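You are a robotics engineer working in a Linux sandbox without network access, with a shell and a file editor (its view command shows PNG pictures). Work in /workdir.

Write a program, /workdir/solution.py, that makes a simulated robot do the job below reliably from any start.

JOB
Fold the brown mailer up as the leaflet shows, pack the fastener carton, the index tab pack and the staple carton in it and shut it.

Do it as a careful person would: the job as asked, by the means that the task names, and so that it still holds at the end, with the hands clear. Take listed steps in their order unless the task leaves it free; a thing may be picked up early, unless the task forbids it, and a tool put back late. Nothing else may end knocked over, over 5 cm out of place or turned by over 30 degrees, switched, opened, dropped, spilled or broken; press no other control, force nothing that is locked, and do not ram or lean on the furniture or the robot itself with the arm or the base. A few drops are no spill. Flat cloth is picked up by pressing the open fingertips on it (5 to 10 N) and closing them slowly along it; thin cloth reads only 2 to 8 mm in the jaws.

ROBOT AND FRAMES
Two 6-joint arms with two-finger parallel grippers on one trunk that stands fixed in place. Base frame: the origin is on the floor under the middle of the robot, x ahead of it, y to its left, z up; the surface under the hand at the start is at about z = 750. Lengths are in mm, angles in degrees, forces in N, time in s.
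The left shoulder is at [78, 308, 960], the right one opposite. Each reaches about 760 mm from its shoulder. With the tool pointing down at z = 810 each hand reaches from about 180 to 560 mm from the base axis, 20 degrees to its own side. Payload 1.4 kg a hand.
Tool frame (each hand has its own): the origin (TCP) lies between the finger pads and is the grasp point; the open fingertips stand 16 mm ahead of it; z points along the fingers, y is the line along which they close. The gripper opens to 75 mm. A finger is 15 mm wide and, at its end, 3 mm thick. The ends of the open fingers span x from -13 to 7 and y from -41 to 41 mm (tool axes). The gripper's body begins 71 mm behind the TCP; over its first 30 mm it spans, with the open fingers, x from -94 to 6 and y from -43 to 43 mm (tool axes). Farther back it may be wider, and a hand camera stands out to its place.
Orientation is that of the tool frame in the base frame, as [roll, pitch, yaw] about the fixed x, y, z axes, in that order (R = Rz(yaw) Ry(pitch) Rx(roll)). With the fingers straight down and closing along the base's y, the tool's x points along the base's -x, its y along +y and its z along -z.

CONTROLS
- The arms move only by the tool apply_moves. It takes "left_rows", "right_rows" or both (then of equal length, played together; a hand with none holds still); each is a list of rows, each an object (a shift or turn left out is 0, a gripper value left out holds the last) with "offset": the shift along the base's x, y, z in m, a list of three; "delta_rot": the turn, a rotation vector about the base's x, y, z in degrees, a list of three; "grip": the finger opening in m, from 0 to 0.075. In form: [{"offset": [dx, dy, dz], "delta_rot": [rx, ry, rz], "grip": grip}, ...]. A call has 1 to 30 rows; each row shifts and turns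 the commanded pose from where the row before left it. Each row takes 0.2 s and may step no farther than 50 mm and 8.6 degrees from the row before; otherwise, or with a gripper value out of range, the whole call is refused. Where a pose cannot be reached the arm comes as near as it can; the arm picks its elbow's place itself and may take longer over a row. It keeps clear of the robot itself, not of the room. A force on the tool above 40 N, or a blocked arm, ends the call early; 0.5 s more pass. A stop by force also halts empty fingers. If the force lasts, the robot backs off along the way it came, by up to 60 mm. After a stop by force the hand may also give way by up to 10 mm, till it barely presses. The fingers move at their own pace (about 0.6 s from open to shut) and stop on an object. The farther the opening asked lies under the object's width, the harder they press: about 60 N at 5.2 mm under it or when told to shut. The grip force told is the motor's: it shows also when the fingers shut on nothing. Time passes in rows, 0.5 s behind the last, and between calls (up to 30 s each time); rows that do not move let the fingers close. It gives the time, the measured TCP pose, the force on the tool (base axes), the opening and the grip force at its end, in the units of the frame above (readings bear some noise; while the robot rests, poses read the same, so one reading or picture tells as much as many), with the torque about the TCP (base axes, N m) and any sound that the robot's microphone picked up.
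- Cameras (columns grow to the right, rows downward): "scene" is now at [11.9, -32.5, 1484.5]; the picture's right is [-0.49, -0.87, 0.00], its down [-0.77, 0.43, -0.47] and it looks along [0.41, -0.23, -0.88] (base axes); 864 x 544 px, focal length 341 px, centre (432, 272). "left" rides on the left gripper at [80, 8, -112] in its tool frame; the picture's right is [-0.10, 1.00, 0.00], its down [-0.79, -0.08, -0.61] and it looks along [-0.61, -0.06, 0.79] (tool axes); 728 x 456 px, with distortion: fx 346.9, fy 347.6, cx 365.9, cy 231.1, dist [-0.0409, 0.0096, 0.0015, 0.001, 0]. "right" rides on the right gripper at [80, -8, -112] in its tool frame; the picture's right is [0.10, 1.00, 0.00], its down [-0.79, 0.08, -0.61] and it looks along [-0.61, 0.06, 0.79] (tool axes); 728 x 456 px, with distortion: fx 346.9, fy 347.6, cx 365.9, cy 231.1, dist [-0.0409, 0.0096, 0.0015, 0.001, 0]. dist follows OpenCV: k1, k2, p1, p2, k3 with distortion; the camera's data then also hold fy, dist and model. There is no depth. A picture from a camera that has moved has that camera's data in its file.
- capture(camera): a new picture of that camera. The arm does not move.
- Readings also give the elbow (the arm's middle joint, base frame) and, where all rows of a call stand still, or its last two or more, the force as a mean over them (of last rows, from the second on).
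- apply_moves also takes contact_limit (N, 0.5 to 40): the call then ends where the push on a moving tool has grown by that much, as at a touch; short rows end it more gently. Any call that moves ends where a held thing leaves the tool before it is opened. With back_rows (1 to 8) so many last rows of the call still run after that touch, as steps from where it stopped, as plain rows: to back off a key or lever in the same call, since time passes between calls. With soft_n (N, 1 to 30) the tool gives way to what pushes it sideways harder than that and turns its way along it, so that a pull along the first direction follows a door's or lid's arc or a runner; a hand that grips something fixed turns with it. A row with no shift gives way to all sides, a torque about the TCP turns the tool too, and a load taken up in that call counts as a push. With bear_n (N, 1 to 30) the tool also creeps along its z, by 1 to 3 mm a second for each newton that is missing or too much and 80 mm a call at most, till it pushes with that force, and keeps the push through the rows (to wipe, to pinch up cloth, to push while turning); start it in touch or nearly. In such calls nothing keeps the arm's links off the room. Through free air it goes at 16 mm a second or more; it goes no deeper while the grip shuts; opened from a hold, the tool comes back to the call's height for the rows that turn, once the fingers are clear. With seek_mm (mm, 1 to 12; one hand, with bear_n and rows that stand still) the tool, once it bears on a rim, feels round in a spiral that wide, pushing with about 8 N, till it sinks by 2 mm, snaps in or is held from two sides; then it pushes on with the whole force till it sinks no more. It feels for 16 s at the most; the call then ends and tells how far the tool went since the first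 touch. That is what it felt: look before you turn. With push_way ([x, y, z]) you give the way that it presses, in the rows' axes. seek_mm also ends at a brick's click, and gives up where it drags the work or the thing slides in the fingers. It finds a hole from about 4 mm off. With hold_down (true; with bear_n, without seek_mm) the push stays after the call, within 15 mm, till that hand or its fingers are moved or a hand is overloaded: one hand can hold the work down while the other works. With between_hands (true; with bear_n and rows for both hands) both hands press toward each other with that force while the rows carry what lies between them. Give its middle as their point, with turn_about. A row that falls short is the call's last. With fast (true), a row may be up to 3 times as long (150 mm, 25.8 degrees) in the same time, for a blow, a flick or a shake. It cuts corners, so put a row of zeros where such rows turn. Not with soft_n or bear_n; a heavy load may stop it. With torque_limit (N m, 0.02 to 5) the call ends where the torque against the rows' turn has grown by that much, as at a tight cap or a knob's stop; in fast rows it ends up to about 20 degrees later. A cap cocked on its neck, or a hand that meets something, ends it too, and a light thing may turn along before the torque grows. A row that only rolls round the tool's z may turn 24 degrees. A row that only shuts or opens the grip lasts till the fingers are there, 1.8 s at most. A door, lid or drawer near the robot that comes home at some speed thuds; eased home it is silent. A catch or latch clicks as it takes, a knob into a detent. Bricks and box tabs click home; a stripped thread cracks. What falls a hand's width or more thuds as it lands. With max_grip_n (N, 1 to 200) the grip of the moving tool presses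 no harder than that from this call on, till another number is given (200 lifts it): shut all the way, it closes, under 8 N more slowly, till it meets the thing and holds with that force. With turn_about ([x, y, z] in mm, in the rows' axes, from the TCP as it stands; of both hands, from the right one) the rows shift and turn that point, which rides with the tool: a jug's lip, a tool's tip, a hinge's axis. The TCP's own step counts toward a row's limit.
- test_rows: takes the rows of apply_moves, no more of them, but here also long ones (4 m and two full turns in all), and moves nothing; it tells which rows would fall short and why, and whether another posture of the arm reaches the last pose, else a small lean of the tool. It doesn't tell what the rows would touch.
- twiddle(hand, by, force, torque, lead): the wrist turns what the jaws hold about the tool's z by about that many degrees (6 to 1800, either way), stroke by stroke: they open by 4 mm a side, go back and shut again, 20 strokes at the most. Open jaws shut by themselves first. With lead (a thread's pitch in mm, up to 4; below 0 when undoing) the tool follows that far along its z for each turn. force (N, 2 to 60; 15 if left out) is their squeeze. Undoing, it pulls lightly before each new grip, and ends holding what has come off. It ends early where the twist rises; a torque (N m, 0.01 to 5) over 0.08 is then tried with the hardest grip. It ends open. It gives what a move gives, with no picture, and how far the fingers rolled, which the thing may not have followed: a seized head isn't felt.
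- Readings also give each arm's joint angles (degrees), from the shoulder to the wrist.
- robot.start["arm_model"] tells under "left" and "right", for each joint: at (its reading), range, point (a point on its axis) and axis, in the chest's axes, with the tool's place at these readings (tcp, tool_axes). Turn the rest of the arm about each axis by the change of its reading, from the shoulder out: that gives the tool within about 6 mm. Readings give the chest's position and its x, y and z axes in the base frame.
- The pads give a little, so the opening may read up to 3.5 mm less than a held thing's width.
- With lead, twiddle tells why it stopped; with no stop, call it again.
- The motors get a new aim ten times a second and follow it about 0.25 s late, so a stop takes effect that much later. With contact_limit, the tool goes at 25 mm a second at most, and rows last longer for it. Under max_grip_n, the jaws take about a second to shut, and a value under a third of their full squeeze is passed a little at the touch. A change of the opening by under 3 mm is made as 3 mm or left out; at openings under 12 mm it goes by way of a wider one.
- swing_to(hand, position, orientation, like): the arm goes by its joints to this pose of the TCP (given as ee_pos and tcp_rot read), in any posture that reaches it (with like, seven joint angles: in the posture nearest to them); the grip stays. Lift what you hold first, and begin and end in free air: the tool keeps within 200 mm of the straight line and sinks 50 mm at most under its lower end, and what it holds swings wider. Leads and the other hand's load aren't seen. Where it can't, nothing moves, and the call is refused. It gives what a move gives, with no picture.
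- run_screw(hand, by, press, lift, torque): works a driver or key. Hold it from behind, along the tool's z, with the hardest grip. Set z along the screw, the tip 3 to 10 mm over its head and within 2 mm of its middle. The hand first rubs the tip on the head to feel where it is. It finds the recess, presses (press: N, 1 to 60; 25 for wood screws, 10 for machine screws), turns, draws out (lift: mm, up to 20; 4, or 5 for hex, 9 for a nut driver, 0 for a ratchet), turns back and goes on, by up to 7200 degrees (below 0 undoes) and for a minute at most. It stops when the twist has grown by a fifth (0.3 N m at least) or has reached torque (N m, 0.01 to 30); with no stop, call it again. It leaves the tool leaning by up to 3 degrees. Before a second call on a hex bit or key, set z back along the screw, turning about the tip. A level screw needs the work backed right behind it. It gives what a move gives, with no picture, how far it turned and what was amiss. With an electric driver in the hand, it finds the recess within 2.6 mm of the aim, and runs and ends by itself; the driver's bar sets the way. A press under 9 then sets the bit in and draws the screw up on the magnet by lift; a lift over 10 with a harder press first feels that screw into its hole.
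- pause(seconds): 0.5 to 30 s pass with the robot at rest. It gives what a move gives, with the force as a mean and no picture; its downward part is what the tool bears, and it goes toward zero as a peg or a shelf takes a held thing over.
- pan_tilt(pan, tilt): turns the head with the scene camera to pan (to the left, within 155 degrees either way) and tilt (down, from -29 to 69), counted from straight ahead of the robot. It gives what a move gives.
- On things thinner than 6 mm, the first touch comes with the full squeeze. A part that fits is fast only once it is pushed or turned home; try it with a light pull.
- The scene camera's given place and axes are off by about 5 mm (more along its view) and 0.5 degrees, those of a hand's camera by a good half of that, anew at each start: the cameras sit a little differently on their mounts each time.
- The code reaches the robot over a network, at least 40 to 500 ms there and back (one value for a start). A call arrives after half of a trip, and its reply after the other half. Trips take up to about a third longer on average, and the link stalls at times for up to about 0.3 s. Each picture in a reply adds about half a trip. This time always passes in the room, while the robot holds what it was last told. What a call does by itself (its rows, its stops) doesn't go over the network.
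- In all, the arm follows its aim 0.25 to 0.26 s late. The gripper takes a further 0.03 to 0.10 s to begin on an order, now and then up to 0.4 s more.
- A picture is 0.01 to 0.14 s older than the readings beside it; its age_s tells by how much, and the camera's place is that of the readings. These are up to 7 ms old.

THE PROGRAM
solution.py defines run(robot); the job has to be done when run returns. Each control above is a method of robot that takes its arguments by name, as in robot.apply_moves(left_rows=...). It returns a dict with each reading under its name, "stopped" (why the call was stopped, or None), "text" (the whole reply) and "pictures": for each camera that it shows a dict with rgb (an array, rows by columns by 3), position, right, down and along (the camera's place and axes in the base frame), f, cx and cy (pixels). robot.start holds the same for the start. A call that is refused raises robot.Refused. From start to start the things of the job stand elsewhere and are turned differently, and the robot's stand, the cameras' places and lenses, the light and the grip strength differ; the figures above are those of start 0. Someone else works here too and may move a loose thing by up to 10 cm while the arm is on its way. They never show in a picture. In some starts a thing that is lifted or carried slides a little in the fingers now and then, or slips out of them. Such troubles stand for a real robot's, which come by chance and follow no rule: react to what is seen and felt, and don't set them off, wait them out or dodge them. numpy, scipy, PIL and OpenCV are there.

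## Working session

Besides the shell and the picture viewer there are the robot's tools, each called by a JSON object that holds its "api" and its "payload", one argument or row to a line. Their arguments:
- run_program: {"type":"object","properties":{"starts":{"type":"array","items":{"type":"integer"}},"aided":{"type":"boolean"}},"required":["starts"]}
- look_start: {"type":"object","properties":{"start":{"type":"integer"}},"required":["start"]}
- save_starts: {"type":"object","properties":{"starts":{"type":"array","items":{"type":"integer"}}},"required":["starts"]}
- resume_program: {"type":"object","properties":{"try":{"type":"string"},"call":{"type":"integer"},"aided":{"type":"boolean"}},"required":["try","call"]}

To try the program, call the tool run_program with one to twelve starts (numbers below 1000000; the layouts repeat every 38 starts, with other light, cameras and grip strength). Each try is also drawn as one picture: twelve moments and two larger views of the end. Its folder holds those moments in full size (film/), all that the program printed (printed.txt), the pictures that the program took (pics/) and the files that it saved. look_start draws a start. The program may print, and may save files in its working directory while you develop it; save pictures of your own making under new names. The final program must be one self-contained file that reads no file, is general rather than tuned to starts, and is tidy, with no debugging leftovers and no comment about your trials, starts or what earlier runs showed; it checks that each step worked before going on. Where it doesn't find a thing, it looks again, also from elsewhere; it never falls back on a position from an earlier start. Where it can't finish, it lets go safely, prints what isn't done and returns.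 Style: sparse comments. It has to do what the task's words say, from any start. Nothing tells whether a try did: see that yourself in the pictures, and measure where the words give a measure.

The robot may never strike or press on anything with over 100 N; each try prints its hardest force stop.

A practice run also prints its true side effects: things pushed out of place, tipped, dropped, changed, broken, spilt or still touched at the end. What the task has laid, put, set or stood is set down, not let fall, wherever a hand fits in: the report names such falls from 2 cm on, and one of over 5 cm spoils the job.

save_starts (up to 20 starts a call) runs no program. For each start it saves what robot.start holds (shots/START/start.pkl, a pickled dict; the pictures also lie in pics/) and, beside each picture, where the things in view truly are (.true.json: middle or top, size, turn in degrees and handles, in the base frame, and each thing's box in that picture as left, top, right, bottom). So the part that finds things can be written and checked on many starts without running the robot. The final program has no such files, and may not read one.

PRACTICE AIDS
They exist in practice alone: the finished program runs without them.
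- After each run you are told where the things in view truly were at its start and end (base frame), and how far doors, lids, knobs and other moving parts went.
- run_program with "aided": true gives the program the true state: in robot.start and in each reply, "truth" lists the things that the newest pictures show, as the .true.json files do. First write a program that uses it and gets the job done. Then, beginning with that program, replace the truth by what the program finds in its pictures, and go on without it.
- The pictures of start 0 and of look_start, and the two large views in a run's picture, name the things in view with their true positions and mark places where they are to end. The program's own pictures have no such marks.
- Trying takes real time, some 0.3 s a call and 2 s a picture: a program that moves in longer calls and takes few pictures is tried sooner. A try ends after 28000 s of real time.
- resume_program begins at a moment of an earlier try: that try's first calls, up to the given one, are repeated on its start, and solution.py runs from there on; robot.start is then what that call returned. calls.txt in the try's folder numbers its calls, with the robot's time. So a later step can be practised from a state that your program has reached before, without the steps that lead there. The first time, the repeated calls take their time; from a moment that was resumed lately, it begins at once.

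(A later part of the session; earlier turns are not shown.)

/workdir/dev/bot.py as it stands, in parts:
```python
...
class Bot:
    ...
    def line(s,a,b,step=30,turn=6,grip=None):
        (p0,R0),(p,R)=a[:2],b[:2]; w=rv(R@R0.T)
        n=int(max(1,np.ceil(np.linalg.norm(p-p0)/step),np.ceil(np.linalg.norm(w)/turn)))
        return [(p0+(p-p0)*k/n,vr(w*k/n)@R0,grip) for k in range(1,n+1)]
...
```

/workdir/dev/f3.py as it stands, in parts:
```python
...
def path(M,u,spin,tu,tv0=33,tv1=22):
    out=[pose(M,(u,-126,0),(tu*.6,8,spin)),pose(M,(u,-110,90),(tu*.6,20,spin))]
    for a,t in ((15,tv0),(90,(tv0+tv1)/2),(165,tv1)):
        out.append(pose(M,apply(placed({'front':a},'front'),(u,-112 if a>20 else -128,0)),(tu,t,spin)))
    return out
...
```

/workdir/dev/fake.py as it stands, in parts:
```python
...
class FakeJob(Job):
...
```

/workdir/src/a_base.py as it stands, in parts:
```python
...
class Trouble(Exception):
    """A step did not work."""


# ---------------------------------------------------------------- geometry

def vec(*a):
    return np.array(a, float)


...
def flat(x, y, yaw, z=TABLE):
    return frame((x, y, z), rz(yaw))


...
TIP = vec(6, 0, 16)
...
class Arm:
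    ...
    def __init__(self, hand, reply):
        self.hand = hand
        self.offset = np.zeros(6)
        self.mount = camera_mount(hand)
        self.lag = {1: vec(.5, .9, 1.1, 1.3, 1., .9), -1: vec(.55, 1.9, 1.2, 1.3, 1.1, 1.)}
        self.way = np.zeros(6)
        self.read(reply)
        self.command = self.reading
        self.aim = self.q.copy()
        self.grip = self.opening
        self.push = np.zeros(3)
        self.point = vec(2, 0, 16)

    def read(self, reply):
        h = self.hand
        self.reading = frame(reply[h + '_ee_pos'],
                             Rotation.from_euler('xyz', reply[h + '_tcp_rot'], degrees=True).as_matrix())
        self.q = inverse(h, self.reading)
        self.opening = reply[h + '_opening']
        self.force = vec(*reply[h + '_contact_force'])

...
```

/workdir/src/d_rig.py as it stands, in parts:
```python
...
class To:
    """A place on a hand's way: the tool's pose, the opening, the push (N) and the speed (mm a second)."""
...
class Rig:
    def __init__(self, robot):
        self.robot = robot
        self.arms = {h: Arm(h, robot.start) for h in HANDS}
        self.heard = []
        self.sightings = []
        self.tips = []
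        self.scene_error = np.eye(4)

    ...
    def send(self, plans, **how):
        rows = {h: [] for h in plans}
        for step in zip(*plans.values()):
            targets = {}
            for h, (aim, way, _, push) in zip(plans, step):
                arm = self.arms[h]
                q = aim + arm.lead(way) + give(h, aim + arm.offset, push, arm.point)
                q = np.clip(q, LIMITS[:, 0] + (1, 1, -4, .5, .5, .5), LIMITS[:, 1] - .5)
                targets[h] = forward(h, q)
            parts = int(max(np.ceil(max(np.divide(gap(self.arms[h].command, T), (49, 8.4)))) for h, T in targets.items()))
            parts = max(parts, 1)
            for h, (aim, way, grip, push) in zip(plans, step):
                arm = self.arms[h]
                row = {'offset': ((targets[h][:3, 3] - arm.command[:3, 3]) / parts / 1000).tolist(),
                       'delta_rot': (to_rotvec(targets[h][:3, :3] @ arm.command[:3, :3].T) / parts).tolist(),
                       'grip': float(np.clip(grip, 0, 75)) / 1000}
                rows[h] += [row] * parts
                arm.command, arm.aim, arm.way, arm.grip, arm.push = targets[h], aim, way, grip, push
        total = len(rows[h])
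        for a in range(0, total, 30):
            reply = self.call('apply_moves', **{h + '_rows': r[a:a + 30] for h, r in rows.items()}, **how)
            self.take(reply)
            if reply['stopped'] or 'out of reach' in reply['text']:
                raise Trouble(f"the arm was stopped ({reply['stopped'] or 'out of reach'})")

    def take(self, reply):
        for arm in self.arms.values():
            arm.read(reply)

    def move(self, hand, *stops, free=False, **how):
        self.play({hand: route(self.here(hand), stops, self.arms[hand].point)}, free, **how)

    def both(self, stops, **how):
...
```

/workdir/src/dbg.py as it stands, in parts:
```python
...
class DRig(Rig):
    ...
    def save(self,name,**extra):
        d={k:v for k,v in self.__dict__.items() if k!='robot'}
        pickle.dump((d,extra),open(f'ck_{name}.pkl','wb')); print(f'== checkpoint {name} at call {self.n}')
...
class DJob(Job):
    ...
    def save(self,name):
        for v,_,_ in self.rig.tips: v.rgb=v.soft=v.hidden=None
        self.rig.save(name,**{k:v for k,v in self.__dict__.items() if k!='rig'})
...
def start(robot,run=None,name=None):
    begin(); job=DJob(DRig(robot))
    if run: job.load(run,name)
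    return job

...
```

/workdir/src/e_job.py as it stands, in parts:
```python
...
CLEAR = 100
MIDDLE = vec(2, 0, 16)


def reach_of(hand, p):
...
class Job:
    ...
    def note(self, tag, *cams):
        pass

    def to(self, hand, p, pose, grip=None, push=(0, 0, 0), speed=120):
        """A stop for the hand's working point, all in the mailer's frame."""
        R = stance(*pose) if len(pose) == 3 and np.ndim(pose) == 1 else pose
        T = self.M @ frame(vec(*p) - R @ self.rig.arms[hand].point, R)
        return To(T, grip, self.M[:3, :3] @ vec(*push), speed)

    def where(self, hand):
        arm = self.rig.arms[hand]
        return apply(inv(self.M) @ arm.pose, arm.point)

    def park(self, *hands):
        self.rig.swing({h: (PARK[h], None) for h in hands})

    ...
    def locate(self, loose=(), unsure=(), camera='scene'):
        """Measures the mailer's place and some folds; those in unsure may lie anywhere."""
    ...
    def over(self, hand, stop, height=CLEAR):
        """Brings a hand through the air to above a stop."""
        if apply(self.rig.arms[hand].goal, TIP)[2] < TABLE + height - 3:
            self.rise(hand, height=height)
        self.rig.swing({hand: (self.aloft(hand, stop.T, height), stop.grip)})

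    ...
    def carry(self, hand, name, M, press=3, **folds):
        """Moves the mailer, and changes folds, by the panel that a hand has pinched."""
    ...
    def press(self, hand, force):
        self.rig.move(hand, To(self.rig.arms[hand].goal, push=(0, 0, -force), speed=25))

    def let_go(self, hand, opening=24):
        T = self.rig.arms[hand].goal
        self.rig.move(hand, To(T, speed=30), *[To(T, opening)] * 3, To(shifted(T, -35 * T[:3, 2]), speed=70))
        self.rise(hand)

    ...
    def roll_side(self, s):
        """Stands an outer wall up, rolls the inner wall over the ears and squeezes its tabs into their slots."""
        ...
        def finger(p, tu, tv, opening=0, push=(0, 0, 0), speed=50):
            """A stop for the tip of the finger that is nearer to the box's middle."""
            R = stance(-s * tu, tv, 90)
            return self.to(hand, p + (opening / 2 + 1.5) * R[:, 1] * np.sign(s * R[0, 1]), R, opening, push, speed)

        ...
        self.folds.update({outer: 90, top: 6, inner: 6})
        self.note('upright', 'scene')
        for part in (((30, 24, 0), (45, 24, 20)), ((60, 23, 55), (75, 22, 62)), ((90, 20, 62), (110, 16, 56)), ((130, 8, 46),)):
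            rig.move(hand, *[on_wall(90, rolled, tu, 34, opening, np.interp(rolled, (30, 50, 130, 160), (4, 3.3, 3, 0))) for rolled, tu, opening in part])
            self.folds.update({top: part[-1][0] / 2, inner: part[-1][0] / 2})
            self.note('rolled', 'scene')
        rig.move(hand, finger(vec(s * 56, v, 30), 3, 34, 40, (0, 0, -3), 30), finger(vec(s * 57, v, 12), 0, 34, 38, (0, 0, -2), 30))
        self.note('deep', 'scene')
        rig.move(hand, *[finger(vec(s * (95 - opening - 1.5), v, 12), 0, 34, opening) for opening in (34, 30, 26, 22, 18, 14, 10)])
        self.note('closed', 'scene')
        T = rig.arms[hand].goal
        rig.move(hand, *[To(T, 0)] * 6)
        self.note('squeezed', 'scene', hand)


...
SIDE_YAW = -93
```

```bash
cd /workdir; cat dev/fake.py dev/f1.py dev/opt.py dev/f7.py dev/show.py
```

```text
"""Offline check of the job's moves: joint slack, stand keep-out, hand-hand, table, panels."""
import sys; sys.path.insert(0,'/workdir/src')
from dbg import *
def hand_cloud(hand,opening,step=4.):
    P=[]
    for s in (1,-1):
        for (z0,b0,t0),(z1,b1,t1) in zip(FIN,FIN[1:]):
            for t in np.arange(0,1,step/max(abs(z1-z0),abs(b1-b0))):
                z,b,th=z0+(z1-z0)*t,b0+(b1-b0)*t,t0+(t1-t0)*t
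                for x in np.linspace(b,6.5,int((6.5-b)/step)+2):
                    P+=[(x,s*opening/2,z),(x,s*(opening/2+th),z)]
    nf=len(P); g=lambda a,b: np.linspace(a,b,int(abs(b-a)/7)+2)
    def box(x0,x1,y0,y1,z0,z1):
        return [(x,y,z) for x in g(x0,x1) for y in g(y0,y1) for z in g(z0,z1) if x in (x0,x1) or y in (y0,y1) or z in (z0,z1)]
    m=1 if hand=='left' else -1
    P+=box(-94,6,-43,43,-101,-71)+box(-75,-13,-31,31,-190,-101)+box(6,75,-8,8,-130,-114)+box(68,106,8*m-21,8*m+21,-142,-104)
    return np.array(P,float),nf
_clouds={}
def cloud(hand,opening):
    k=(hand,round(opening))
    if k not in _clouds: _clouds[k]=hand_cloud(*k)
    return _clouds[k]
def panel_gap(P,folds,name):
    Q=apply(inv(placed(folds,name)),P); O=PANELS[name].outline; A,B=O,np.roll(O,-1,0); D=B-A
    w=Q[:,None,:2]-A; t=np.clip((w*D).sum(-1)/(D*D).sum(-1),0,1); d=np.linalg.norm(w-t[...,None]*D,axis=-1).min(1)
    cr=((A[:,1]>Q[:,None,1])!=(B[:,1]>Q[:,None,1]))&(Q[:,None,0]<A[:,0]+(Q[:,None,1]-A[:,1])*D[:,0]/(D[:,1]+1e-12))
    d=np.where(cr.sum(1)%2,-d,d); h=np.abs(Q[:,2]-CARD/2)-CARD/2
    return np.where((d>0)|(h>0),np.hypot(np.maximum(d,0),np.maximum(h,0)),np.maximum(d,h))
def stretch(q):
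    return .5*(516.2-np.sqrt(264**2+252.2**2+2*264*252.2*cosd(max(q[2]-13.76,0))))-2 if q[2]>13.76 else q[2]-16
class FakeRobot:
    start={'left_ee_pos':[281.4,425.5,959.9],'left_tcp_rot':[-180,-2,-179.4],'left_opening':75,'left_contact_force':[0,0,0],
           'right_ee_pos':[351.7,-178.8,962.4],'right_tcp_rot':[178.9,.3,-179.3],'right_opening':75,'right_contact_force':[0,0,0]}
class FakeRig(Rig):
    def __init__(self):
        super().__init__(FakeRobot); self.rows=[]; self.history=[]
        for h,a in self.arms.items(): a.aim=a.q=inverse(h,PARK[h])
    def play(self,paths,free=False,**how):
        n=max(map(len,paths.values()))
        for i in range(n):
            cmd={}
            for h,a in self.arms.items():
                if h in paths:
                    r=paths[h][min(i,len(paths[h])-1)]; a.aim=a.q=inverse(h,r.T); a.grip=r.grip; a.opening=max(r.grip,2); a.push=r.push; a.true=r.T
                cmd[h]=a.aim+give(h,a.aim,a.push,a.point)
            self.rows.append({h:(a.goal,a.grip,cmd[h],h in paths) for h,a in self.arms.items()})
    def settle(self,*a,**k): pass
    def wait(self,s): pass
    def call(self,*a,**k): return None
    def take(self,r): pass
class FakeJob(Job):
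    verbose=True; tips=False; panels=True
    def __init__(self,X=400,yaw=None,Y=-232):
        super().__init__(FakeRig()); self.M=flat(X,Y,WORK_YAW if yaw is None else yaw); self.home=(X,Y); self.worst={}; self.before={}; self.shots=[]
    def locate(self,*a,**k): pass
    def note(self,tag,*cams):
        rows,self.rig.rows=self.rig.rows,[]
        if not rows: return
        out={}
        def low(k,v,extra=''):
            if k not in out or v<out[k][0]: out[k]=(v,extra)
        for i,r in enumerate(rows):
            low('hh',min(clear(r['left'][0],r['right'][0]),clear(forward('left',r['left'][2]),forward('right',r['right'][2]))),f'@{i}/{len(rows)}')
            for h,(T,g,q,moved) in r.items():
                if not moved: continue
                m=np.minimum(q-LIMITS[:,0],LIMITS[:,1]-q); m[2]=min(m[2],stretch(q)); low(h[0]+'J',m.min(),f'j{m.argmin()+1}')
                low(h[0]+'room',min(room(h,T),room(h,forward(h,q))))
                P,nf=cloud(h,g); low(h[0]+'tab',apply(T,P[P[:,2]<-12])[:,2].min()-TABLE)
        s=' '.join(f'{k}={v:.0f}{e}' for k,(v,e) in out.items() if v<{'J':12}.get(k[1:],15 if k[1:]=='tab' else 25))
        for k,(v,e) in out.items():
            if v<self.worst.get(k,(1e9,))[0]: self.worst[k]=(round(v),tag,e)
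        if self.panels:
            for h,(T,g,q,moved) in rows[-1].items():
                P,nf=cloud(h,g); Q=apply(inv(self.M)@T,P)
                for name in PANELS:
                    d=panel_gap(Q,self.folds,name); k=d.argmin()
                    if d[k]<6 and P[k,2]<(99 if self.tips else 12) and (moved or P[k,2]<8): s+=f' [{h[0]}:{name} {d[k]:.0f} z{P[k,2]:.0f}]'
        self.shots.append((tag,dict(self.folds),rows[-1]))
        if self.verbose and s: print(f'  {tag}: {s}')
    def draw(self,tags=None,file='/workdir/dev/v.png',views=((-90,8),(0,8),(-90,89)),size=330,span=520):
        shots=[s for s in self.shots if tags is None or any(s[0].startswith(t) for t in tags)]; ims=[]
        for tag,folds,row in shots:
            line=[]
            for az,el in views:
                eye=rz(az)@ry(-el)@vec(1,0,0); rt=rz(az)@vec(0,1,0); up=np.cross(eye,rt); polys=[]
                for name,p in PANELS.items(): polys.append((apply(placed(folds,name),np.c_[p.outline,0*p.outline[:,0]+1.35]),(110,160,200)))
                for h,(T,g,q,_) in row.items():
                    X=inv(self.M)@T; m=1 if h=='left' else -1; col=(200,120,60) if h=='left' else (60,60,200)
                    bx=lambda *b: np.array([(x,y,z) for x in b[:2] for y in b[2:4] for z in b[4:]],float)
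                    for S in hand_solids(g)[:-1]+[bx(-94,6,-43,43,-101,-71),bx(-75,-13,-31,31,-190,-101),bx(6,75,-8,8,-130,-114),bx(68,106,8*m-21,8*m+21,-142,-104)]: polys.append((apply(X,S),col))
                im=np.full((size,size,3),255,np.uint8); f=lambda P: np.c_[size/2+(P-(0,20,90))@rt*size/span,size/2-(P-(0,20,90))@up*size/span]
                for P,col in sorted(polys,key=lambda p:(p[0]@eye).mean()):
                    H=cv2.convexHull(f(P).astype(np.int32)); o=im.copy(); cv2.fillConvexPoly(o,H,col); im=cv2.addWeighted(o,.55,im,.45,0); cv2.polylines(im,[H],True,tuple(int(c*.5) for c in col))
                cv2.putText(im,tag,(3,12),0,.4,(0,0,0)); line.append(im)
            ims.append(np.vstack(line))
        cv2.imwrite(file,np.hstack(ims))
from fake import *
for X,e in ((391,3),(365,-3)):
    print('==',X); j=FakeJob(X,WORK_YAW+e); j.panels=X>380
    j.crease_front_wall(); j.crease_ears(); j.raise_back_wall(); j.roll_side(-1); j.note('end')
"""Static pose scoring for stance searches."""
from fake import *
from scipy.optimize import differential_evolution
def pose(M,p,R,point=TIP):
    if np.ndim(R)==1: R=stance(*R)
    return M@frame(vec(*p)-R@vec(*point),R)
def jslack(h,T,push=(0,0,0),point=TIP):
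    q=inverse(h,T); q=q+give(h,q,vec(*push),point)
    m=np.minimum(q-LIMITS[:,0],LIMITS[:,1]-q); m[2]=min(m[2],stretch(q)); m[5]+=3
    return m.min(),m.argmin()+1
_c={}
def coarse(h,g):
    k=(h,round(g/5))
    if k not in _c:
        P,nf=hand_cloud(h,5*k[1],8.); _c[k]=np.vstack([P[:nf],P[nf::3]])
    return _c[k]
def tab(h,T,g=0):
    P=coarse(h,g); return apply(T,P[P[:,2]<-12])[:,2].min()-TABLE
def pgap(h,M,T,folds,names,g=0,above=12):
    P=coarse(h,g); Q=apply(inv(M)@T,P[P[:,2]<above]); Q=Q[Q[:,2]<260]
    return min(panel_gap(Q,folds,n).min() for n in names)
def solo(h,T,g=0,push=(0,0,0)):
    return dict(J=jslack(h,T,push)[0],room=room(h,T)*.6,tab=tab(h,T,g)*1.2)
def search(f,bounds,it=25,pop=10,seed=0):
    def cost(x):
        d=f(x); v=np.array(list(d.values())); return 3*np.log(np.exp(-np.minimum(v,45)/3).sum())+d.get('_',0)*0
    r=differential_evolution(cost,bounds,maxiter=it,popsize=pop,seed=seed,tol=1e-3,polish=False)
    d=f(r.x); lo=sorted(d.items(),key=lambda k:k[1])[:5]
    return r.x,' '.join(f'{k}={v:.0f}' for k,v in lo)
from opt import *
MID=vec(2,0,16)
def grasp(M,folds,name,u,v,az,flip=1): return M@placed(folds,name)@frame(vec(u,v,1.35)-astride(az,flip)@MID,astride(az,flip))
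F={'front':92,'back':92,'left front ear':92,'right front ear':92,'left back ear':92,'right back ear':92}
print('R raise')
for yaw in (-85,-95):
  for X in (365,391):
    M=flat(X,-232,yaw); s=''
    for B,lean in ((8,-15),(8,-10),(8,-5),(38,-12),(38,-5),(58,45),(92,35),(92,45)):
        p=apply(placed({**F,'back':B},'right back ear'),(112,100,1.35)); T=pose(M,p,(0,lean,90),MID)
        s+=f' B{B},{lean}: {jslack("right",T)[0]:.0f}/{jslack("right",shifted(T,-40*T[:3,2]))[0]:.0f} r{room("right",T):.0f}'
    print(yaw,X,s)
print('L final')
for yaw in (-85,-95,-105):
 for Y in (-232,-180):
  for X in (365,391):
    M=flat(X,Y,yaw); s=''
    H=pose(M,(89,35,42),(0,42,90),MID)
    for p,tu,tv in (((-90,0,25),0,30),((-90,0,25),0,38),((-90,0,25),8,35),((-75,0,70),0,35),((-75,0,70),15,35),((-130,0,125),20,30),((-260,0,2),6,25),((-250,0,5),33,20)):
        T=pose(M,p,(tu,tv,90),MID); s+=f' | {jslack("left",T)[0]:.0f}j{jslack("left",T)[1]} h{clear(T,H):.0f} r{room("left",T):.0f}'
    print(yaw,Y,X,s)
import sys,glob,os
from PIL import Image,ImageDraw
run=sys.argv[1] if len(sys.argv)>1 and sys.argv[1]!='-' else sorted(glob.glob('/workdir/runs/*'))[-1]
pat=sys.argv[2] if len(sys.argv)>2 else '*'
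cols=int(sys.argv[3]) if len(sys.argv)>3 else 4
box=eval(sys.argv[4]) if len(sys.argv)>4 else (300,120,660,400)
fs=sorted(set(f for p in pat.split(',') for f in glob.glob(f'{run}/v_{p}*.jpg')))
w=1400//cols; h=w*7//9
if not fs: sys.exit()
W=Image.new('RGB',(w*cols,h*((len(fs)+cols-1)//cols)))
for i,f in enumerate(fs):
    im=Image.open(f)
    if 'scene' in f: im=im.crop(box).resize((w,h),Image.LANCZOS)
    else: im=im.rotate(180).crop((70,0,656,456)).resize((w,h),Image.LANCZOS)
    ImageDraw.Draw(im).text((3,3),os.path.basename(f)[2:-4],fill=(0,255,255))
    W.paste(im,((i%cols)*w,(i//cols)*h))
W.save('/workdir/dev/v.png')
```

```bash
cd /workdir; ls runs | tail -6; cat runs/045_start38/out.txt | cut -c1-260; cat runs/044_start38/out.txt | cut -c1-260 | tail -12; tail -5 runs/044_start38/calls.txt | cut -c1-300
```

```text
040_start38
041_start38
042_start38
043_start38
044_start38
045_start38
['stopped', 'text', 'time_s', 'left_ee_pos', 'left_tcp_rot', 'left_contact_force', 'left_ft_torque', 'left_opening', 'left_grip_force', 'left_joint angles', 'left_elbow', 'right_ee_pos', 'right_tcp_rot', 'right_contact_force', 'right_ft_torque', 'right_opening
#221 569s shut: M=410,-233,752 -88 t0 F=91.0 B=88.7 lfe=89.5 rfe=95.5 rbe=98.4 lo=89.8 ro=0.4 lt=75.5 li=104.8  L[-88.    1.2  14.1]o9 F[ 3.4  0.9 -2.6] R[90.4 33.  40.9]o2 F[-1.1 -0.6  0.9]
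#223 572s open: M=410,-233,752 -88 t0 F=91.0 B=88.7 lfe=89.5 rfe=95.5 rbe=98.4 lo=89.7 ro=0.4 lt=76.7 li=102.5  L[-87.3   0.8  13.4]o18 F[ 1.8 -0.  -0.1] R[90.3 33.  40.8]o2 F[ 0.4 -0.4 -0.4]
   !! 224 heard: click, click
#225 574s tilt: M=410,-233,752 -88 t0 B=88.7 lfe=89.6 rfe=95.5 rbe=98.4 lo=89.7 ro=0.4 lt=80.7 li=98.6  L[-90.2  12.8  14.4]o18 F[ 4.7  2.8 -0.7] R[90.3 33.  40.8]o2 F[ 0.6 -1.2 -0.4]
#227 576s touch: M=410,-233,752 -88 t0 B=88.7 lfe=90.0 rfe=95.5 rbe=98.4 lo=90.4 ro=0.4 lt=83.3 li=96.1  L[-86.3  14.8  12.5]o19 F[ 1.4 -0.8 10.5] R[90.3 32.9 40.8]o2 F[ 1.5  0.5 -0.5]
#229 578s press10: M=410,-233,752 -88 t0 B=88.7 lfe=90.0 rfe=95.5 rbe=98.4 lo=90.3 ro=0.4 lt=89.8 li=90.5  L[-86.5 -44.   74.7]o19 F[ 0.9 -1.2 14.7] R[90.4 32.9 40.8]o2 F[ 1.7  0.4 -0.1]
#231 580s press18: M=410,-233,752 -88 t0 B=88.7 lfe=90.0 rfe=95.5 rbe=98.4 lo=90.3 ro=0.4 lt=89.9 li=90.4  L[-87.6 -44.9  72.4]o18 F[ 0.5 -1.6 21.1] R[90.4 33.  40.8]o2 F[ 1.2  0.6 -0.4]
#233 582s press24: M=410,-233,752 -88 t0 B=88.7 lfe=90.0 rfe=95.5 rbe=98.4 lo=90.3 ro=0.4 lt=90.1 li=90.3  L[-89.3 -45.8  67.8]o18 F[-0.4 -0.4 26.6] R[90.5 33.  40.8]o2 F[1.4 0.1 0.1]
#235 584s press30: M=410,-233,752 -88 t0 B=88.7 lfe=90.0 rfe=95.5 rbe=98.3 lo=90.3 ro=0.4 lt=90.2 li=90.2  L[-90.7 -47.5  62.8]o18 F[ 1.  -0.7 31.4] R[90.5 33.  40.8]o2 F[1.5 0.4 1.1]
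#237 586s press36: M=410,-233,752 -88 t0 B=88.7 lfe=90.0 rfe=95.5 rbe=98.3 lo=90.3 ro=0.4 lt=90.3 li=90.0  L[-91.5 -48.   61.2]o18 F[ 1.4 -0.2 36.1] R[90.5 33.  40.8]o2 F[0.9 0.7 0.2]
#239 590s free: M=410,-233,752 -88 t0 B=88.7 lfe=90.0 rfe=95.5 rbe=98.3 lo=90.4 ro=0.4 lt=90.4 li=90.0  L[-86.4 -42.   76.8]o19 F[ 1.  -0.8  7.9] R[90.5 33.  40.8]o2 F[-0.4  0.3 -0.6]
right_grip_force: 60.0
right_joint angles: [-1.2, 14.4, 0.0, 144.1, -24.8, 94.0, 3.0]
right_elbow: [145.0, -302.1, 1215.9]
left joints allow a turn about the tool's z of: [50.0, -60.0]
chest position: [-0.2, -0.1, 960.1]
chest axes: [[1.0, 0.0, 0.0], [0.0, 1.0, 0.0], [0.0, 0.0, 1.0]]
head pan, tilt: [-15.1, 60.0]
stopped in row 7 (left hand): the held thing left the tool; the commanded pose is now the measured one
#222 569s now: M=410,-234,752 -88 t0 F=91.0 B=88.9 lfe=89.6 rfe=95.5 lbe=89.6 rbe=98.6 lo=89.9 ro=0.5 lt=69.2 li=109.6  L[-85.6   0.4  14. ]o10 R[91.3 32.5 40.6]o2
#224 572s shut: M=410,-233,752 -88 t0 B=88.7 lfe=89.5 rfe=95.5 lbe=89.5 rbe=98.5 lo=89.9 ro=0.4 lt=75.1 li=105.1  L[-87.8   1.6  14.2]o9 R[90.4 32.7 41. ]o2
#226 576s open: M=410,-233,752 -88 t0 B=88.7 lfe=89.5 rfe=95.5 lbe=89.6 rbe=98.4 lo=89.8 ro=0.4 lt=75.8 li=103.5  L[-87.3   0.7  13.9]o50 R[90.3 32.7 40.9]o2
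#230 578s up: M=410,-233,752 -88 t0 F=91.0 B=88.7 lfe=89.5 rfe=95.5 lbe=89.6 rbe=98.4 lo=89.8 ro=0.4 lt=76.1 li=103.1  L[-83.2 -36.7  70.9]o50 R[90.2 32.7 40.9]o2
248 576.0 s capture
249 577.6 s apply_moves
250 577.9 s capture
251 578.4 s capture
252 579.0 s capture
```

```bash
cd /workdir; python - <<'E'
import re
p='src/a_base.py'; s=open(p).read()
s=s.replace('''    """A step did not work."""
''','''    """A step did not work."""


class Stopped(Trouble):
    """A move ended early."""
''')
s=s.replace('''        self.command = self.reading
        self.aim = self.q.copy()
        self.grip = self.opening
        self.push = np.zeros(3)
        self.point = vec(2, 0, 16)
''','''        self.stay()
        self.grip = self.opening
        self.point = vec(2, 0, 16)

    def stay(self):
        self.command, self.aim, self.push = self.reading, self.q.copy(), np.zeros(3)
''')
open(p,'w').write(s)
p='src/d_rig.py'; s=open(p).read()
s=s.replace('''            if reply['stopped'] or 'out of reach' in reply['text']:
                raise Trouble(f"the arm was stopped ({reply['stopped'] or 'out of reach'})")
''','''            if reply['stopped'] or 'out of reach' in reply['text']:
                for h in plans:
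                    self.arms[h].stay()
                raise Stopped(f"the arm was stopped ({reply['stopped'] or 'out of reach'})")
''')
s=s.replace('''            arm.read(reply)

    def move''','''            arm.read(reply)
        self.clicks += sum(line.count('click') for line in reply['text'].split('\\n') if line.startswith('heard'))

    def move''')
s=s.replace("self.heard = []","self.clicks = 0")
open(p,'w').write(s)
p='src/e_job.py'; s=open(p).read()
a=s.index("        rig.move(hand, *[finger(vec(s * (95 - opening")
b=s.index("\n\nWORK_YAW")
s=s[:a]+'''        clicks = rig.clicks
        for opening in (34, 30, 26, 22, 18, 14, 10):
            with suppress(Stopped):
                rig.move(hand, finger(vec(s * (95 - opening - 1.5), v, 12), 0, 34, opening))
        self.note('closed', 'scene')
        T = rig.arms[hand].goal
        rig.move(hand, *[To(T, 0)] * 6)
        self.note('squeezed', 'scene')
        rig.move(hand, *[To(T, 18)] * 3)
        u = self.where(hand)[0]
        rig.move(hand, self.to(hand, (u, 16, 20), (0, 42, 90), speed=30), self.to(hand, (u, 16, 8), (0, 42, 90), push=(0, 0, -3), speed=20))
        rig.arms[hand].point = PALM
        self.press(hand, 14)
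        self.note(f'pressed {rig.clicks - clicks}', 'scene')
        self.press(hand, 0)
        rig.arms[hand].point = TIP
        self.folds.update({top: 90, inner: 90})

    def take_wall(self, s):
        """Grips the double wall that the fingers already straddle."""
        rig, hand = self.rig, SIDE[s]
        stop = self.to(hand, (s * 89, 10, 24), (0, 36, 90), speed=30)
        rig.move(hand, stop)
        rig.move(hand, *[To(stop.T, 0)] * 5)
        self.note('wall', 'scene')
'''+s[b:]
s=s.replace("MIDDLE = vec(2, 0, 16)\n","MIDDLE = vec(2, 0, 16)\nPALM = vec(6, 0, -71)\n")
open(p,'w').write(s)
p='src/a_base.py'; s=open(p).read()
s="from contextlib import suppress\n\n"+s
open(p,'w').write(s)
E
cat > dev/f1.py <<'E'
from fake import *
for X,Y,yaw in ((411,-95,-93),(385,-95,-93),(385,-130,-93),(400,-95,-105),(400,-95,-80)):
    print('==',X,Y,yaw); j=FakeJob(X,-93); j.panels=X>400
    j.folds={'front':91,'back':88,**{f'{a} {b} ear':93 for a in ('left','right') for b in ('front','back')},'left outer':90,'left top':90,'left inner':90}
    j.verbose=False; j.rig.arms['left'].point=TIP
    j.over('left',j.to('left',(-89,10,24),(0,36,90),18)); j.take_wall(-1); j.verbose=True
    j.carry('left','left outer',flat(X,Y,yaw)); j.press('left',8); j.note('carried')
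    j.roll_side(1); j.note('end')
E
cd dev; python f1.py
```

```text
== 411 -95 -93Traceback (most recent call last):
  File "/workdir/dev/f1.py", line 7, in <module>
    j.carry('left','left outer',flat(X,Y,yaw)); j.press('left',8); j.note('carried')
    ~~~~~~~^^^^^^^^^^^^^^^^^^^^^^^^^^^^^^^^^^^
  File "/workdir/src/e_job.py", line 236, in carry
    stops.append(To(blend(self.M, M, t) @ placed(now, name) @ grasp, push=(0, 0, -press * (not now['base'])), speed=60))
                                                                                               ~~~^^^^^^^^
KeyError: 'base'
```

```bash
cd /workdir; sed -i "s/(not now\['base'\])/(not now.get('base'))/" src/e_job.py; cd dev; python f1.py
```

```text
== 411 -95 -93
  carried:  [l:lid 6 z-45] [l:left front ear -0 z-26] [l:left back ear -0 z-5] [l:left wing 6 z-45] [l:left outer -1 z8] [l:left top -1 z-39]
  tilted:  [l:lid 6 z-45] [l:left front ear 0 z-9] [l:left back ear -1 z4] [l:left wing 6 z-45] [l:left outer -1 z-21] [l:left top -1 z-13] [l:left inner -1 z-1]
  wedged:  [l:lid 6 z-45] [l:left front ear -0 z-26] [l:left back ear -0 z-5] [l:left wing 6 z-45] [l:left outer -1 z8] [l:left top -1 z-39]
  upright:  [l:lid 6 z-45] [l:left front ear -0 z-26] [l:left back ear -0 z-5] [l:left wing 6 z-45] [l:left top -1 z-39]
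  rolled:  [l:lid 6 z-45] [l:left front ear -0 z-26] [l:left back ear -0 z-5] [l:left wing 6 z-45] [l:left top -1 z-39]
  rolled:  [l:lid 6 z-45] [l:left front ear -0 z-26] [l:left back ear -0 z-5] [l:left wing 6 z-45] [l:left top -1 z-39]
  rolled:  [l:lid 6 z-45] [l:left front ear -0 z-26] [l:left back ear -0 z-5] [l:left wing 6 z-45] [l:left top -1 z-39]
  rolled:  [l:lid 6 z-45] [l:left front ear -0 z-26] [l:left back ear -0 z-5] [l:left wing 6 z-45] [l:left top -1 z-39]
  deep: hh=25@5/6 [l:lid 6 z-45] [l:left front ear -0 z-26] [l:left back ear -0 z-5] [l:left wing 6 z-45] [l:left top -1 z-39] [r:right top 3 z-35] [r:right inner -1 z-5]
  closed:  [l:lid 6 z-45] [l:left front ear -0 z-26] [l:left back ear -0 z-5] [l:left wing 6 z-45] [l:left top -1 z-39] [r:right front ear 1 z8] [r:right back ear 1 z-9] [r:right top 1 z-35] [r:right inner -1 z-35]
  squeezed:  [l:lid 6 z-45] [l:left front ear -0 z-26] [l:left back ear -0 z-5] [l:left wing 6 z-45] [l:left top -1 z-39] [r:right top -1 z-41] [r:right inner -1 z-25]
  pressed 0:  [l:lid 6 z-45] [l:left front ear -0 z-26] [l:left back ear -0 z-5] [l:left wing 6 z-45] [l:left top -1 z-39] [r:right front ear 5 z-13] [r:right back ear 5 z-25] [r:right outer 2 z-71] [r:right top 0 z-71] [r:right inner -1 z-41]
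  end:  [l:lid 6 z-45] [l:left front ear -0 z-26] [l:left back ear -0 z-5] [l:left wing 6 z-45] [l:left top -1 z-39] [r:right front ear 5 z-13] [r:right back ear 5 z-25] [r:right outer 2 z-71] [r:right top 1 z-71] [r:right inner 2 z-71]
== 385 -95 -93
  deep: hh=20@5/6
  closed: hh=21@0/7
== 385 -130 -93
== 400 -95 -105
== 400 -95 -80
```

```bash
cd /workdir; sed -i "s/stop = self.to(hand, (s \* 89, 10, 24), (0, 36, 90), speed=30)/stop = self.to(hand, (s * 89, 4, 24), (0, 37, 90), speed=30)/" src/e_job.py
cat > solution.py <<'E'
import sys; sys.path.insert(0,'/workdir/src')
from dbg import *
def run(robot):
    job=start(robot,'041_start38','back'); rig=job.rig; job.forces=True; rig.clicks=0
    job.roll_side(-1); job.take_wall(-1)
    job.let_go('right'); job.park('right')
    job.folds.update({'right back ear':95})
    job.locate(('back','front','right back ear','right front ear'))
    job.carry('left','left outer',flat(400,-105,SIDE_YAW)); job.press('left',8)
    job.locate(('back','front','right back ear','right front ear'))
    job.save('left')
    job.roll_side(1); job.take_wall(1)
    job.save('right')
E
```

```text
(no output)
```

{"api": "resume_program", "payload": {
  "try": "041_start38",
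  "call": 219,
  "aided": true
}}

```text
start 38: the program crashed; ended at 664 s after 84 calls; force stops 0; side effects: mailer right side is still touched; mailer right inner is still touched; mailer left side is still touched; mailer left inner is still touched; mailer lid is still touched; picture: runs/046_start38/film.png
truly, at the start (base frame, mm): brown mailer middle [455.0, -299.0, 751.0], turned -12.0 degrees; fastener carton middle [379.0, 147.0, 766.0], turned -94.0 degrees; brown mailer inside top [456.0, -295.0, 753.0], turned -12.0 degrees; index tab pack middle [464.0, 147.0, 766.0], turned -90.0 degrees; staple carton middle [549.0, 147.0, 766.0], turned -87.0 degrees; brown mailer left outer wall middle [330.0, -272.0, 751.0], turned to -0.0 degrees (shut 90.0, open 0.0); brown mailer left wall top middle [293.0, -264.0, 751.0], turned to -0.0 degrees (shut 90.0, open 0.0); brown mailer left back ear middle [362.0, -186.0, 751.0], turned to 0.0 degrees (shut 90.0, open 0.0); brown mailer left inner wall middle [257.0, -255.0, 751.0], turned to -0.0 degrees (shut 90.0, open 0.0); brown mailer left front ear middle [323.0, -363.0, 751.0], turned to -0.0 degrees (shut 90.0, open 0.0); brown mailer left lid wing middle [390.0, -98.0, 751.0], turned to 0.0 degrees (shut 90.0, open 0.0); brown mailer back wall middle [475.0, -209.0, 751.0], turned to -0.0 degrees (shut 90.0, open 0.0); brown mailer front wall middle [435.0, -389.0, 751.0], turned to 0.0 degrees (shut 90.0, open 0.0); brown mailer lid middle [495.0, -121.0, 751.0], turned to 0.0 degrees (shut 90.0, open 0.0); brown mailer right back ear middle [588.0, -236.0, 751.0], turned to 0.0 degrees (shut 90.0, open 0.0); brown mailer right outer wall middle [580.0, -327.0, 751.0],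 turned to -0.0 degrees (shut 90.0, open 0.0)
truly, at the end (base frame, mm): brown mailer middle [399.0, -110.0, 753.0], turned -94.0 degrees; fastener carton middle [379.0, 147.0, 766.0], turned -94.0 degrees; brown mailer inside top [403.0, -111.0, 755.0], turned -94.0 degrees; index tab pack middle [464.0, 147.0, 766.0], turned -90.0 degrees; staple carton middle [549.0, 147.0, 766.0], turned -87.0 degrees; brown mailer left inner wall middle [405.0, -23.0, 787.0], turned to 88.9 degrees (shut 90.0, open 0.0); brown mailer right back ear middle [425.0, -202.0, 789.0], turned to 89.5 degrees (shut 90.0, open 0.0); brown mailer left back ear middle [437.0, -22.0, 785.0], turned to 89.6 degrees (shut 90.0, open 0.0); brown mailer right inner wall middle [394.0, -188.0, 792.0], turned to 86.5 degrees (shut 90.0, open 0.0); brown mailer right wall top middle [393.0, -200.0, 825.0], turned to 79.4 degrees (shut 90.0, open 0.0); brown mailer right outer wall middle [393.0, -203.0, 790.0], turned to 89.0 degrees (shut 90.0, open 0.0); brown mailer left wall top middle [405.0, -20.0, 821.0], turned to 91.6 degrees (shut 90.0, open 0.0); brown mailer right front ear middle [361.0, -198.0, 788.0], turned to 89.5 degrees (shut 90.0, open 0.0); brown mailer right lid wing middle [455.0, -220.0, 880.0], turned to 0.0 degrees (shut 90.0, open 0.0); brown mailer back wall middle [457.0, -114.0, 788.0], turned to 88.5 degrees (shut 90.0, open 0.0); brown mailer front wall middle [342.0, -106.0, 788.0], turned to 90.6 degrees (shut 90.0, open 0.0)
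truly, parts that move: brown mailer left outer wall turns from 90 (shut) to 0 (open) degrees: -0 at the start, -1.5 to 90.4 on the way, 90 at the end; brown mailer left wall top turns from 90 (shut) to 0 (open) degrees: -0 at the start, -0.2 to 97.7 on the way, 91.6 at the end; brown mailer left back ear turns from 90 (shut) to 0 (open) degrees: 0 at the start, -0.1 to 158.4 on the way, 89.6 at the end; brown mailer left inner wall turns from 90 (shut) to 0 (open) degrees: -0 at the start, -0.1 to 100.9 on the way, 88.9 at the end; brown mailer left front ear turns from 90 (shut) to 0 (open) degrees: -0 at the start, -53.7 to 160.6 on the way, 89.6 at the end; brown mailer left lid wing turns from 90 (shut) to 0 (open) degrees: 0 at the start, 0 to 0.1 on the way, 0.1 at the end; brown mailer back wall turns from 90 (shut) to 0 (open) degrees: -0 at the start, -0 to 92.4 on the way, 88.5 at the end; brown mailer front wall turns from 90 (shut) to 0 (open) degrees: 0 at the start, 0 to 153.7 on the way, 90.6 at the end
Traceback (most recent call last):
  File "solution.py", line 12, in run
    job.roll_side(1); job.take_wall(1)
                      ~~~~~~~~~~~~~^^^
  File "/workdir/src/e_job.py", line 489, in take_wall
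    rig.move(hand, stop)
    ~~~~~~~~^^^^^^^^^^^^
  File "/workdir/src/d_rig.py", line 99, in move
    self.play({hand: route(self.here(hand), stops, self.arms[hand].point)}, free, **how)
    ~~~~~~~~~^^^^^^^^^^^^^^^^^^^^^^^^^^^^^^^^^^^^^^^^^^^^^^^^^^^^^^^^^^^^^^^^^^^^^^^^^^^
  File "/workdir/src/d_rig.py", line 58, in play
    self.send(plans, **how)
    ~~~~~~~~~^^^^^^^^^^^^^^
  File "/workdir/src/d_rig.py", line 91, in send
    raise Stopped(f"the arm was stopped ({reply['stopped'] or 'out of reach'})")
a_base.Stopped: the arm was stopped (stopped in row 4 (right hand): the held thing left the tool; the commanded pose is now the measured one)
```

```bash
cd /workdir; W=230 dev/o 60
```

```text
#224 539s tilted: M=411,-230,758 -89 t4 F=91.4 B=88.4 rfe=95.6 rbe=96.7 ro=4.3 L=-1.2  L[-255.2   -1.7   12.8]o0 F[ 2.2  3.  -2.3] R[90.2 32.6 40.7]o2 F[-0.7 -0.4  0.4]
#227 544s wedged: M=411,-232,751 -89 t0 F=91.4 B=88.6 rfe=95.6 rbe=96.8 lo=5.2 ro=0.7 lt=2.7 li=2.4 L=-1.2  L[-231.7   -0.2   -0.3]o0 F[-3.6 -3.6  0.5] R[88.8 30.5 38.6]o2 F[3.2 0.2 7.1]
#230 553s upright: M=410,-232,751 -89 t0 B=88.8 rfe=95.6 lbe=94.5 rbe=97.2 lo=90.2 ro=0.6 lt=6.1 li=5.4  L[-86.8   0.5 115.1]o0 F[-6.  -2.6  0.4] R[88.7 30.6 38.5]o2 F[2.7 0.6 6.8]
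#232 555s rolled: M=410,-232,751 -88 t0 B=88.8 lfe=93.6 rfe=95.6 lbe=94.5 rbe=97.6 lo=90.4 ro=0.6 lt=29.5 li=14.1  L[-69.3  -3.6 102.2]o20 F[-1.2 -0.4  3.8] R[88.7 30.6 38.5]o2 F[3.1 2.1 5.3]
#234 557s rolled: M=410,-232,751 -88 t0 B=88.8 lfe=93.6 rfe=95.6 lbe=94.5 rbe=97.7 lo=90.4 ro=0.6 lt=54.5 li=12.5  L[-78.5   0.5  77.7]o62 F[-2.8 -2.9  2.2] R[88.7 30.5 38.5]o2 F[2.7 0.3 6.8]
#236 560s rolled: M=410,-232,751 -88 t0 B=88.9 lfe=93.6 rfe=95.6 lbe=94.5 rbe=97.7 lo=84.2 ro=0.6 lt=88.0 li=21.2  L[-79.4  -0.5  58.2]o56 F[-4.5 -2.8  4.3] R[88.7 30.5 38.5]o2 F[ 2.4 -0.3  6. ]
#238 561s rolled: M=410,-232,751 -88 t0 B=88.8 lfe=93.5 rfe=95.6 lbe=93.7 rbe=97.6 lo=85.5 ro=0.5 lt=80.9 li=40.4  L[-78.1   1.7  50.2]o46 F[-3.7 -2.6  3.8] R[88.3 30.5 38.6]o2 F[ 1.5 -1.   6.2]
#240 564s deep: M=410,-232,751 -88 t0 F=91.0 B=88.8 lfe=91.0 rfe=95.6 lbe=90.6 rbe=97.6 lo=89.1 ro=0.5 lt=97.7 li=55.6  L[-77.5   0.6  14.6]o39 F[-4.4 -2.1  2.3] R[88.2 30.5 38.6]o2 F[ 2.  -1.3  8. ]
   !! 243 stopped in row 1 (left hand): the held thing left the tool; the commanded pose is now the measured one
   !! 246 heard: click, click
#248 576s closed: M=411,-236,752 -88 t0 B=89.0 lfe=89.5 rfe=95.5 lbe=89.5 rbe=98.9 lo=89.7 ro=0.3 lt=81.8 li=98.3  L[-85.9   1.    8.3]o10 F[ 5.9  3.4 -0.4] R[92.  32.5 40.9]o2 F[-0.2  1.1  0.5]
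#250 579s squeezed: M=411,-235,752 -88 t0 B=89.0 lfe=89.5 rfe=95.5 lbe=89.5 rbe=98.8 lo=89.7 ro=0.3 lt=82.3 li=98.2  L[-86.3   1.1   8.3]o9 F[6.8 2.2 0.6] R[91.7 32.6 41. ]o2 F[-0.6 -0.5  0.7]
#254 585s pressed 2: M=411,-235,752 -89 t0 B=89.1 lfe=90.0 rfe=95.5 lbe=90.0 rbe=98.8 lo=90.4 ro=0.3 lt=90.2 li=89.2  L[-87.7 -43.5  73.9]o19 F[-0.6 -0.9 18.5] R[91.7 32.7 41. ]o2 F[-0.4  0.9 -0.1]
#258 591s wall: M=410,-231,752 -88 t0 B=89.0 lfe=89.5 rfe=95.4 lbe=89.5 rbe=98.1 lo=89.6 ro=0.3 lt=90.9 li=89.5  L[-90.1   5.6  19.3]o9 F[-0.4 -0.5  0.2] R[88.6 32.1 40.1]o2 F[-0.9 -0.8  2.5]
#262 601s located [ 402.4 -231.5] -89.3 back=88.5(18/47) front=88.7(76/99) right back ear=91.1(15/37) right front ear=97.1(20/23) [289 550]: M=411,-228,753 -88 t1 F=90.7 B=88.6 lfe=89.5 rfe=95.4 lbe=89.5 rbe=93.6 lo=89.7 lt=91.3 l
#265 606s located [ 394.3 -112. ] -94.3 back=88.9(33/64) front=88.5(85/99) right back ear=91.9(18/34) right front ear=98.4(21/25) [309 500]: M=402,-107,752 -93 t0 F=90.7 B=88.6 lfe=89.5 lbe=89.5 rbe=93.6 lo=89.7 lt=91.3 li=89.2 L=
== checkpoint left at call 265
#271 615s tilted: M=403,-106,760 -93 t5 F=90.7 B=88.6 lfe=89.5 lbe=89.5 lo=89.7 lt=91.3 li=89.2  L[-96.    3.3  16.4]o9 F[3.8 2.5 0.1] R[254.1  16.   27.4]o0 F[-0.  -1.   1.7]
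#274 619s wedged: M=405,-102,752 -92 t0 F=90.7 B=88.6 lfe=89.6 lbe=89.6 lo=90.0 ro=7.7 lt=91.4 rt=3.9 li=89.1 ri=3.5  L[-99.8   3.8  14.7]o9 F[-2.1 -2.3  6.4] R[228.5  32.1  23.6]o0 F[ 2.3  3.4 -2. ]
#277 628s upright: M=405,-101,751 -92 t0 F=90.6 B=88.6 lfe=89.6 lbe=89.6 lo=90.0 lt=91.5 rt=7.7 li=89.0 ri=7.0  L[-99.9   3.6  14.8]o9 F[-1.9 -0.5  5. ] R[ 92.1  29.9 134.4]o0 F[ 1.7 -1.6  0.2]
#279 630s rolled: M=404,-101,751 -92 t0 lfe=89.6 rfe=95.4 lbe=89.6 rbe=93.6 lo=90.1 ro=90.5 lt=91.5 rt=14.1 li=89.0 ri=12.0  L[-100.     3.6   14.8]o9 F[-2.6 -0.4  6.4] R[ 77.8  20.  109.3]o20 F[ 1.2 -1.1  3.8]
#281 632s rolled: M=404,-101,751 -92 t0 lfe=89.7 rfe=95.4 lbe=89.7 rbe=93.6 lo=90.1 ro=90.5 lt=91.5 rt=31.0 li=89.0 ri=12.7  L[-100.     3.6   14.8]o9 F[-1.7 -0.1  5.6] R[98.1 24.  83.6]o62 F[ 2.7 -0.6  5.1]
#283 635s rolled: M=404,-101,751 -92 t0 lfe=89.7 rfe=95.4 lbe=89.7 rbe=93.6 lo=90.1 ro=90.4 lt=91.5 rt=82.0 li=89.0 ri=10.4  L[-100.     3.6   14.8]o9 F[-2.4 -1.5  3.7] R[87.7 23.9 65.8]o56 F[ 0.8 -1.6  4.3]
#285 637s rolled: M=404,-101,751 -92 t0 lfe=89.7 rfe=95.3 lbe=89.7 rbe=93.6 lo=90.2 ro=86.8 lt=91.5 rt=91.8 li=89.0 ri=20.1  L[-99.9   3.7  14.8]o9 F[-1.6 -1.3  5.5] R[85.6 24.3 62.4]o46 F[ 0.5 -2.6  5.9]
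#287 639s deep: M=404,-101,751 -92 t0 B=88.6 lfe=89.7 rfe=90.2 lbe=89.7 rbe=90.1 lo=90.2 ro=89.1 lt=91.5 rt=98.0 li=89.0 ri=58.6  L[-99.8   3.6  14.8]o9 F[-2.3 -2.5  6.7] R[79.2 23.6 24.8]o40 F[ 0.5 -2.3  4.1]
#295 650s closed: M=405,-102,752 -92 t0 lfe=89.9 rfe=89.5 lbe=89.9 rbe=89.5 lo=90.3 ro=89.2 lt=91.8 rt=80.9 li=88.6 ri=87.8  L[-99.5   3.8  14.8]o9 F[-2.6  0.   5.9] R[81.1 29.4 36.1]o16 F[-1.2  1.1  0.3]
#297 652s squeezed: M=405,-102,752 -92 t1 lfe=89.9 rfe=89.5 lbe=89.9 rbe=89.5 lo=90.3 ro=89.2 lt=91.8 rt=79.3 li=88.6 ri=90.3  L[-99.5   3.7  14.9]o9 F[-2.6 -1.1  6.1] R[81.2 29.5 36.2]o15 F[-2.5  0.3  0.1]
#301 659s pressed 0: M=405,-103,751 -92 t0 B=88.6 lfe=89.6 rfe=89.5 lbe=89.6 rbe=89.5 lo=90.0 ro=89.2 lt=91.5 rt=79.6 li=89.0 ri=89.6  L[-98.2   3.9  14.9]o9 F[-1.5 -0.7  5.9] R[ 84.3 -23.6  81.4]o18 F[-3.1  1.9  7.9]
   !! 303 stopped in row 4 (right hand): the held thing left the tool; the commanded pose is now the measured one
Traceback (most recent call last):
  File "solution.py", line 12, in run
  File "/workdir/src/e_job.py", line 489, in take_wall
a_base.Stopped: the arm was stopped (stopped in row 4 (right hand): the held thing left the tool; the commanded pose is now the measured one)
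```

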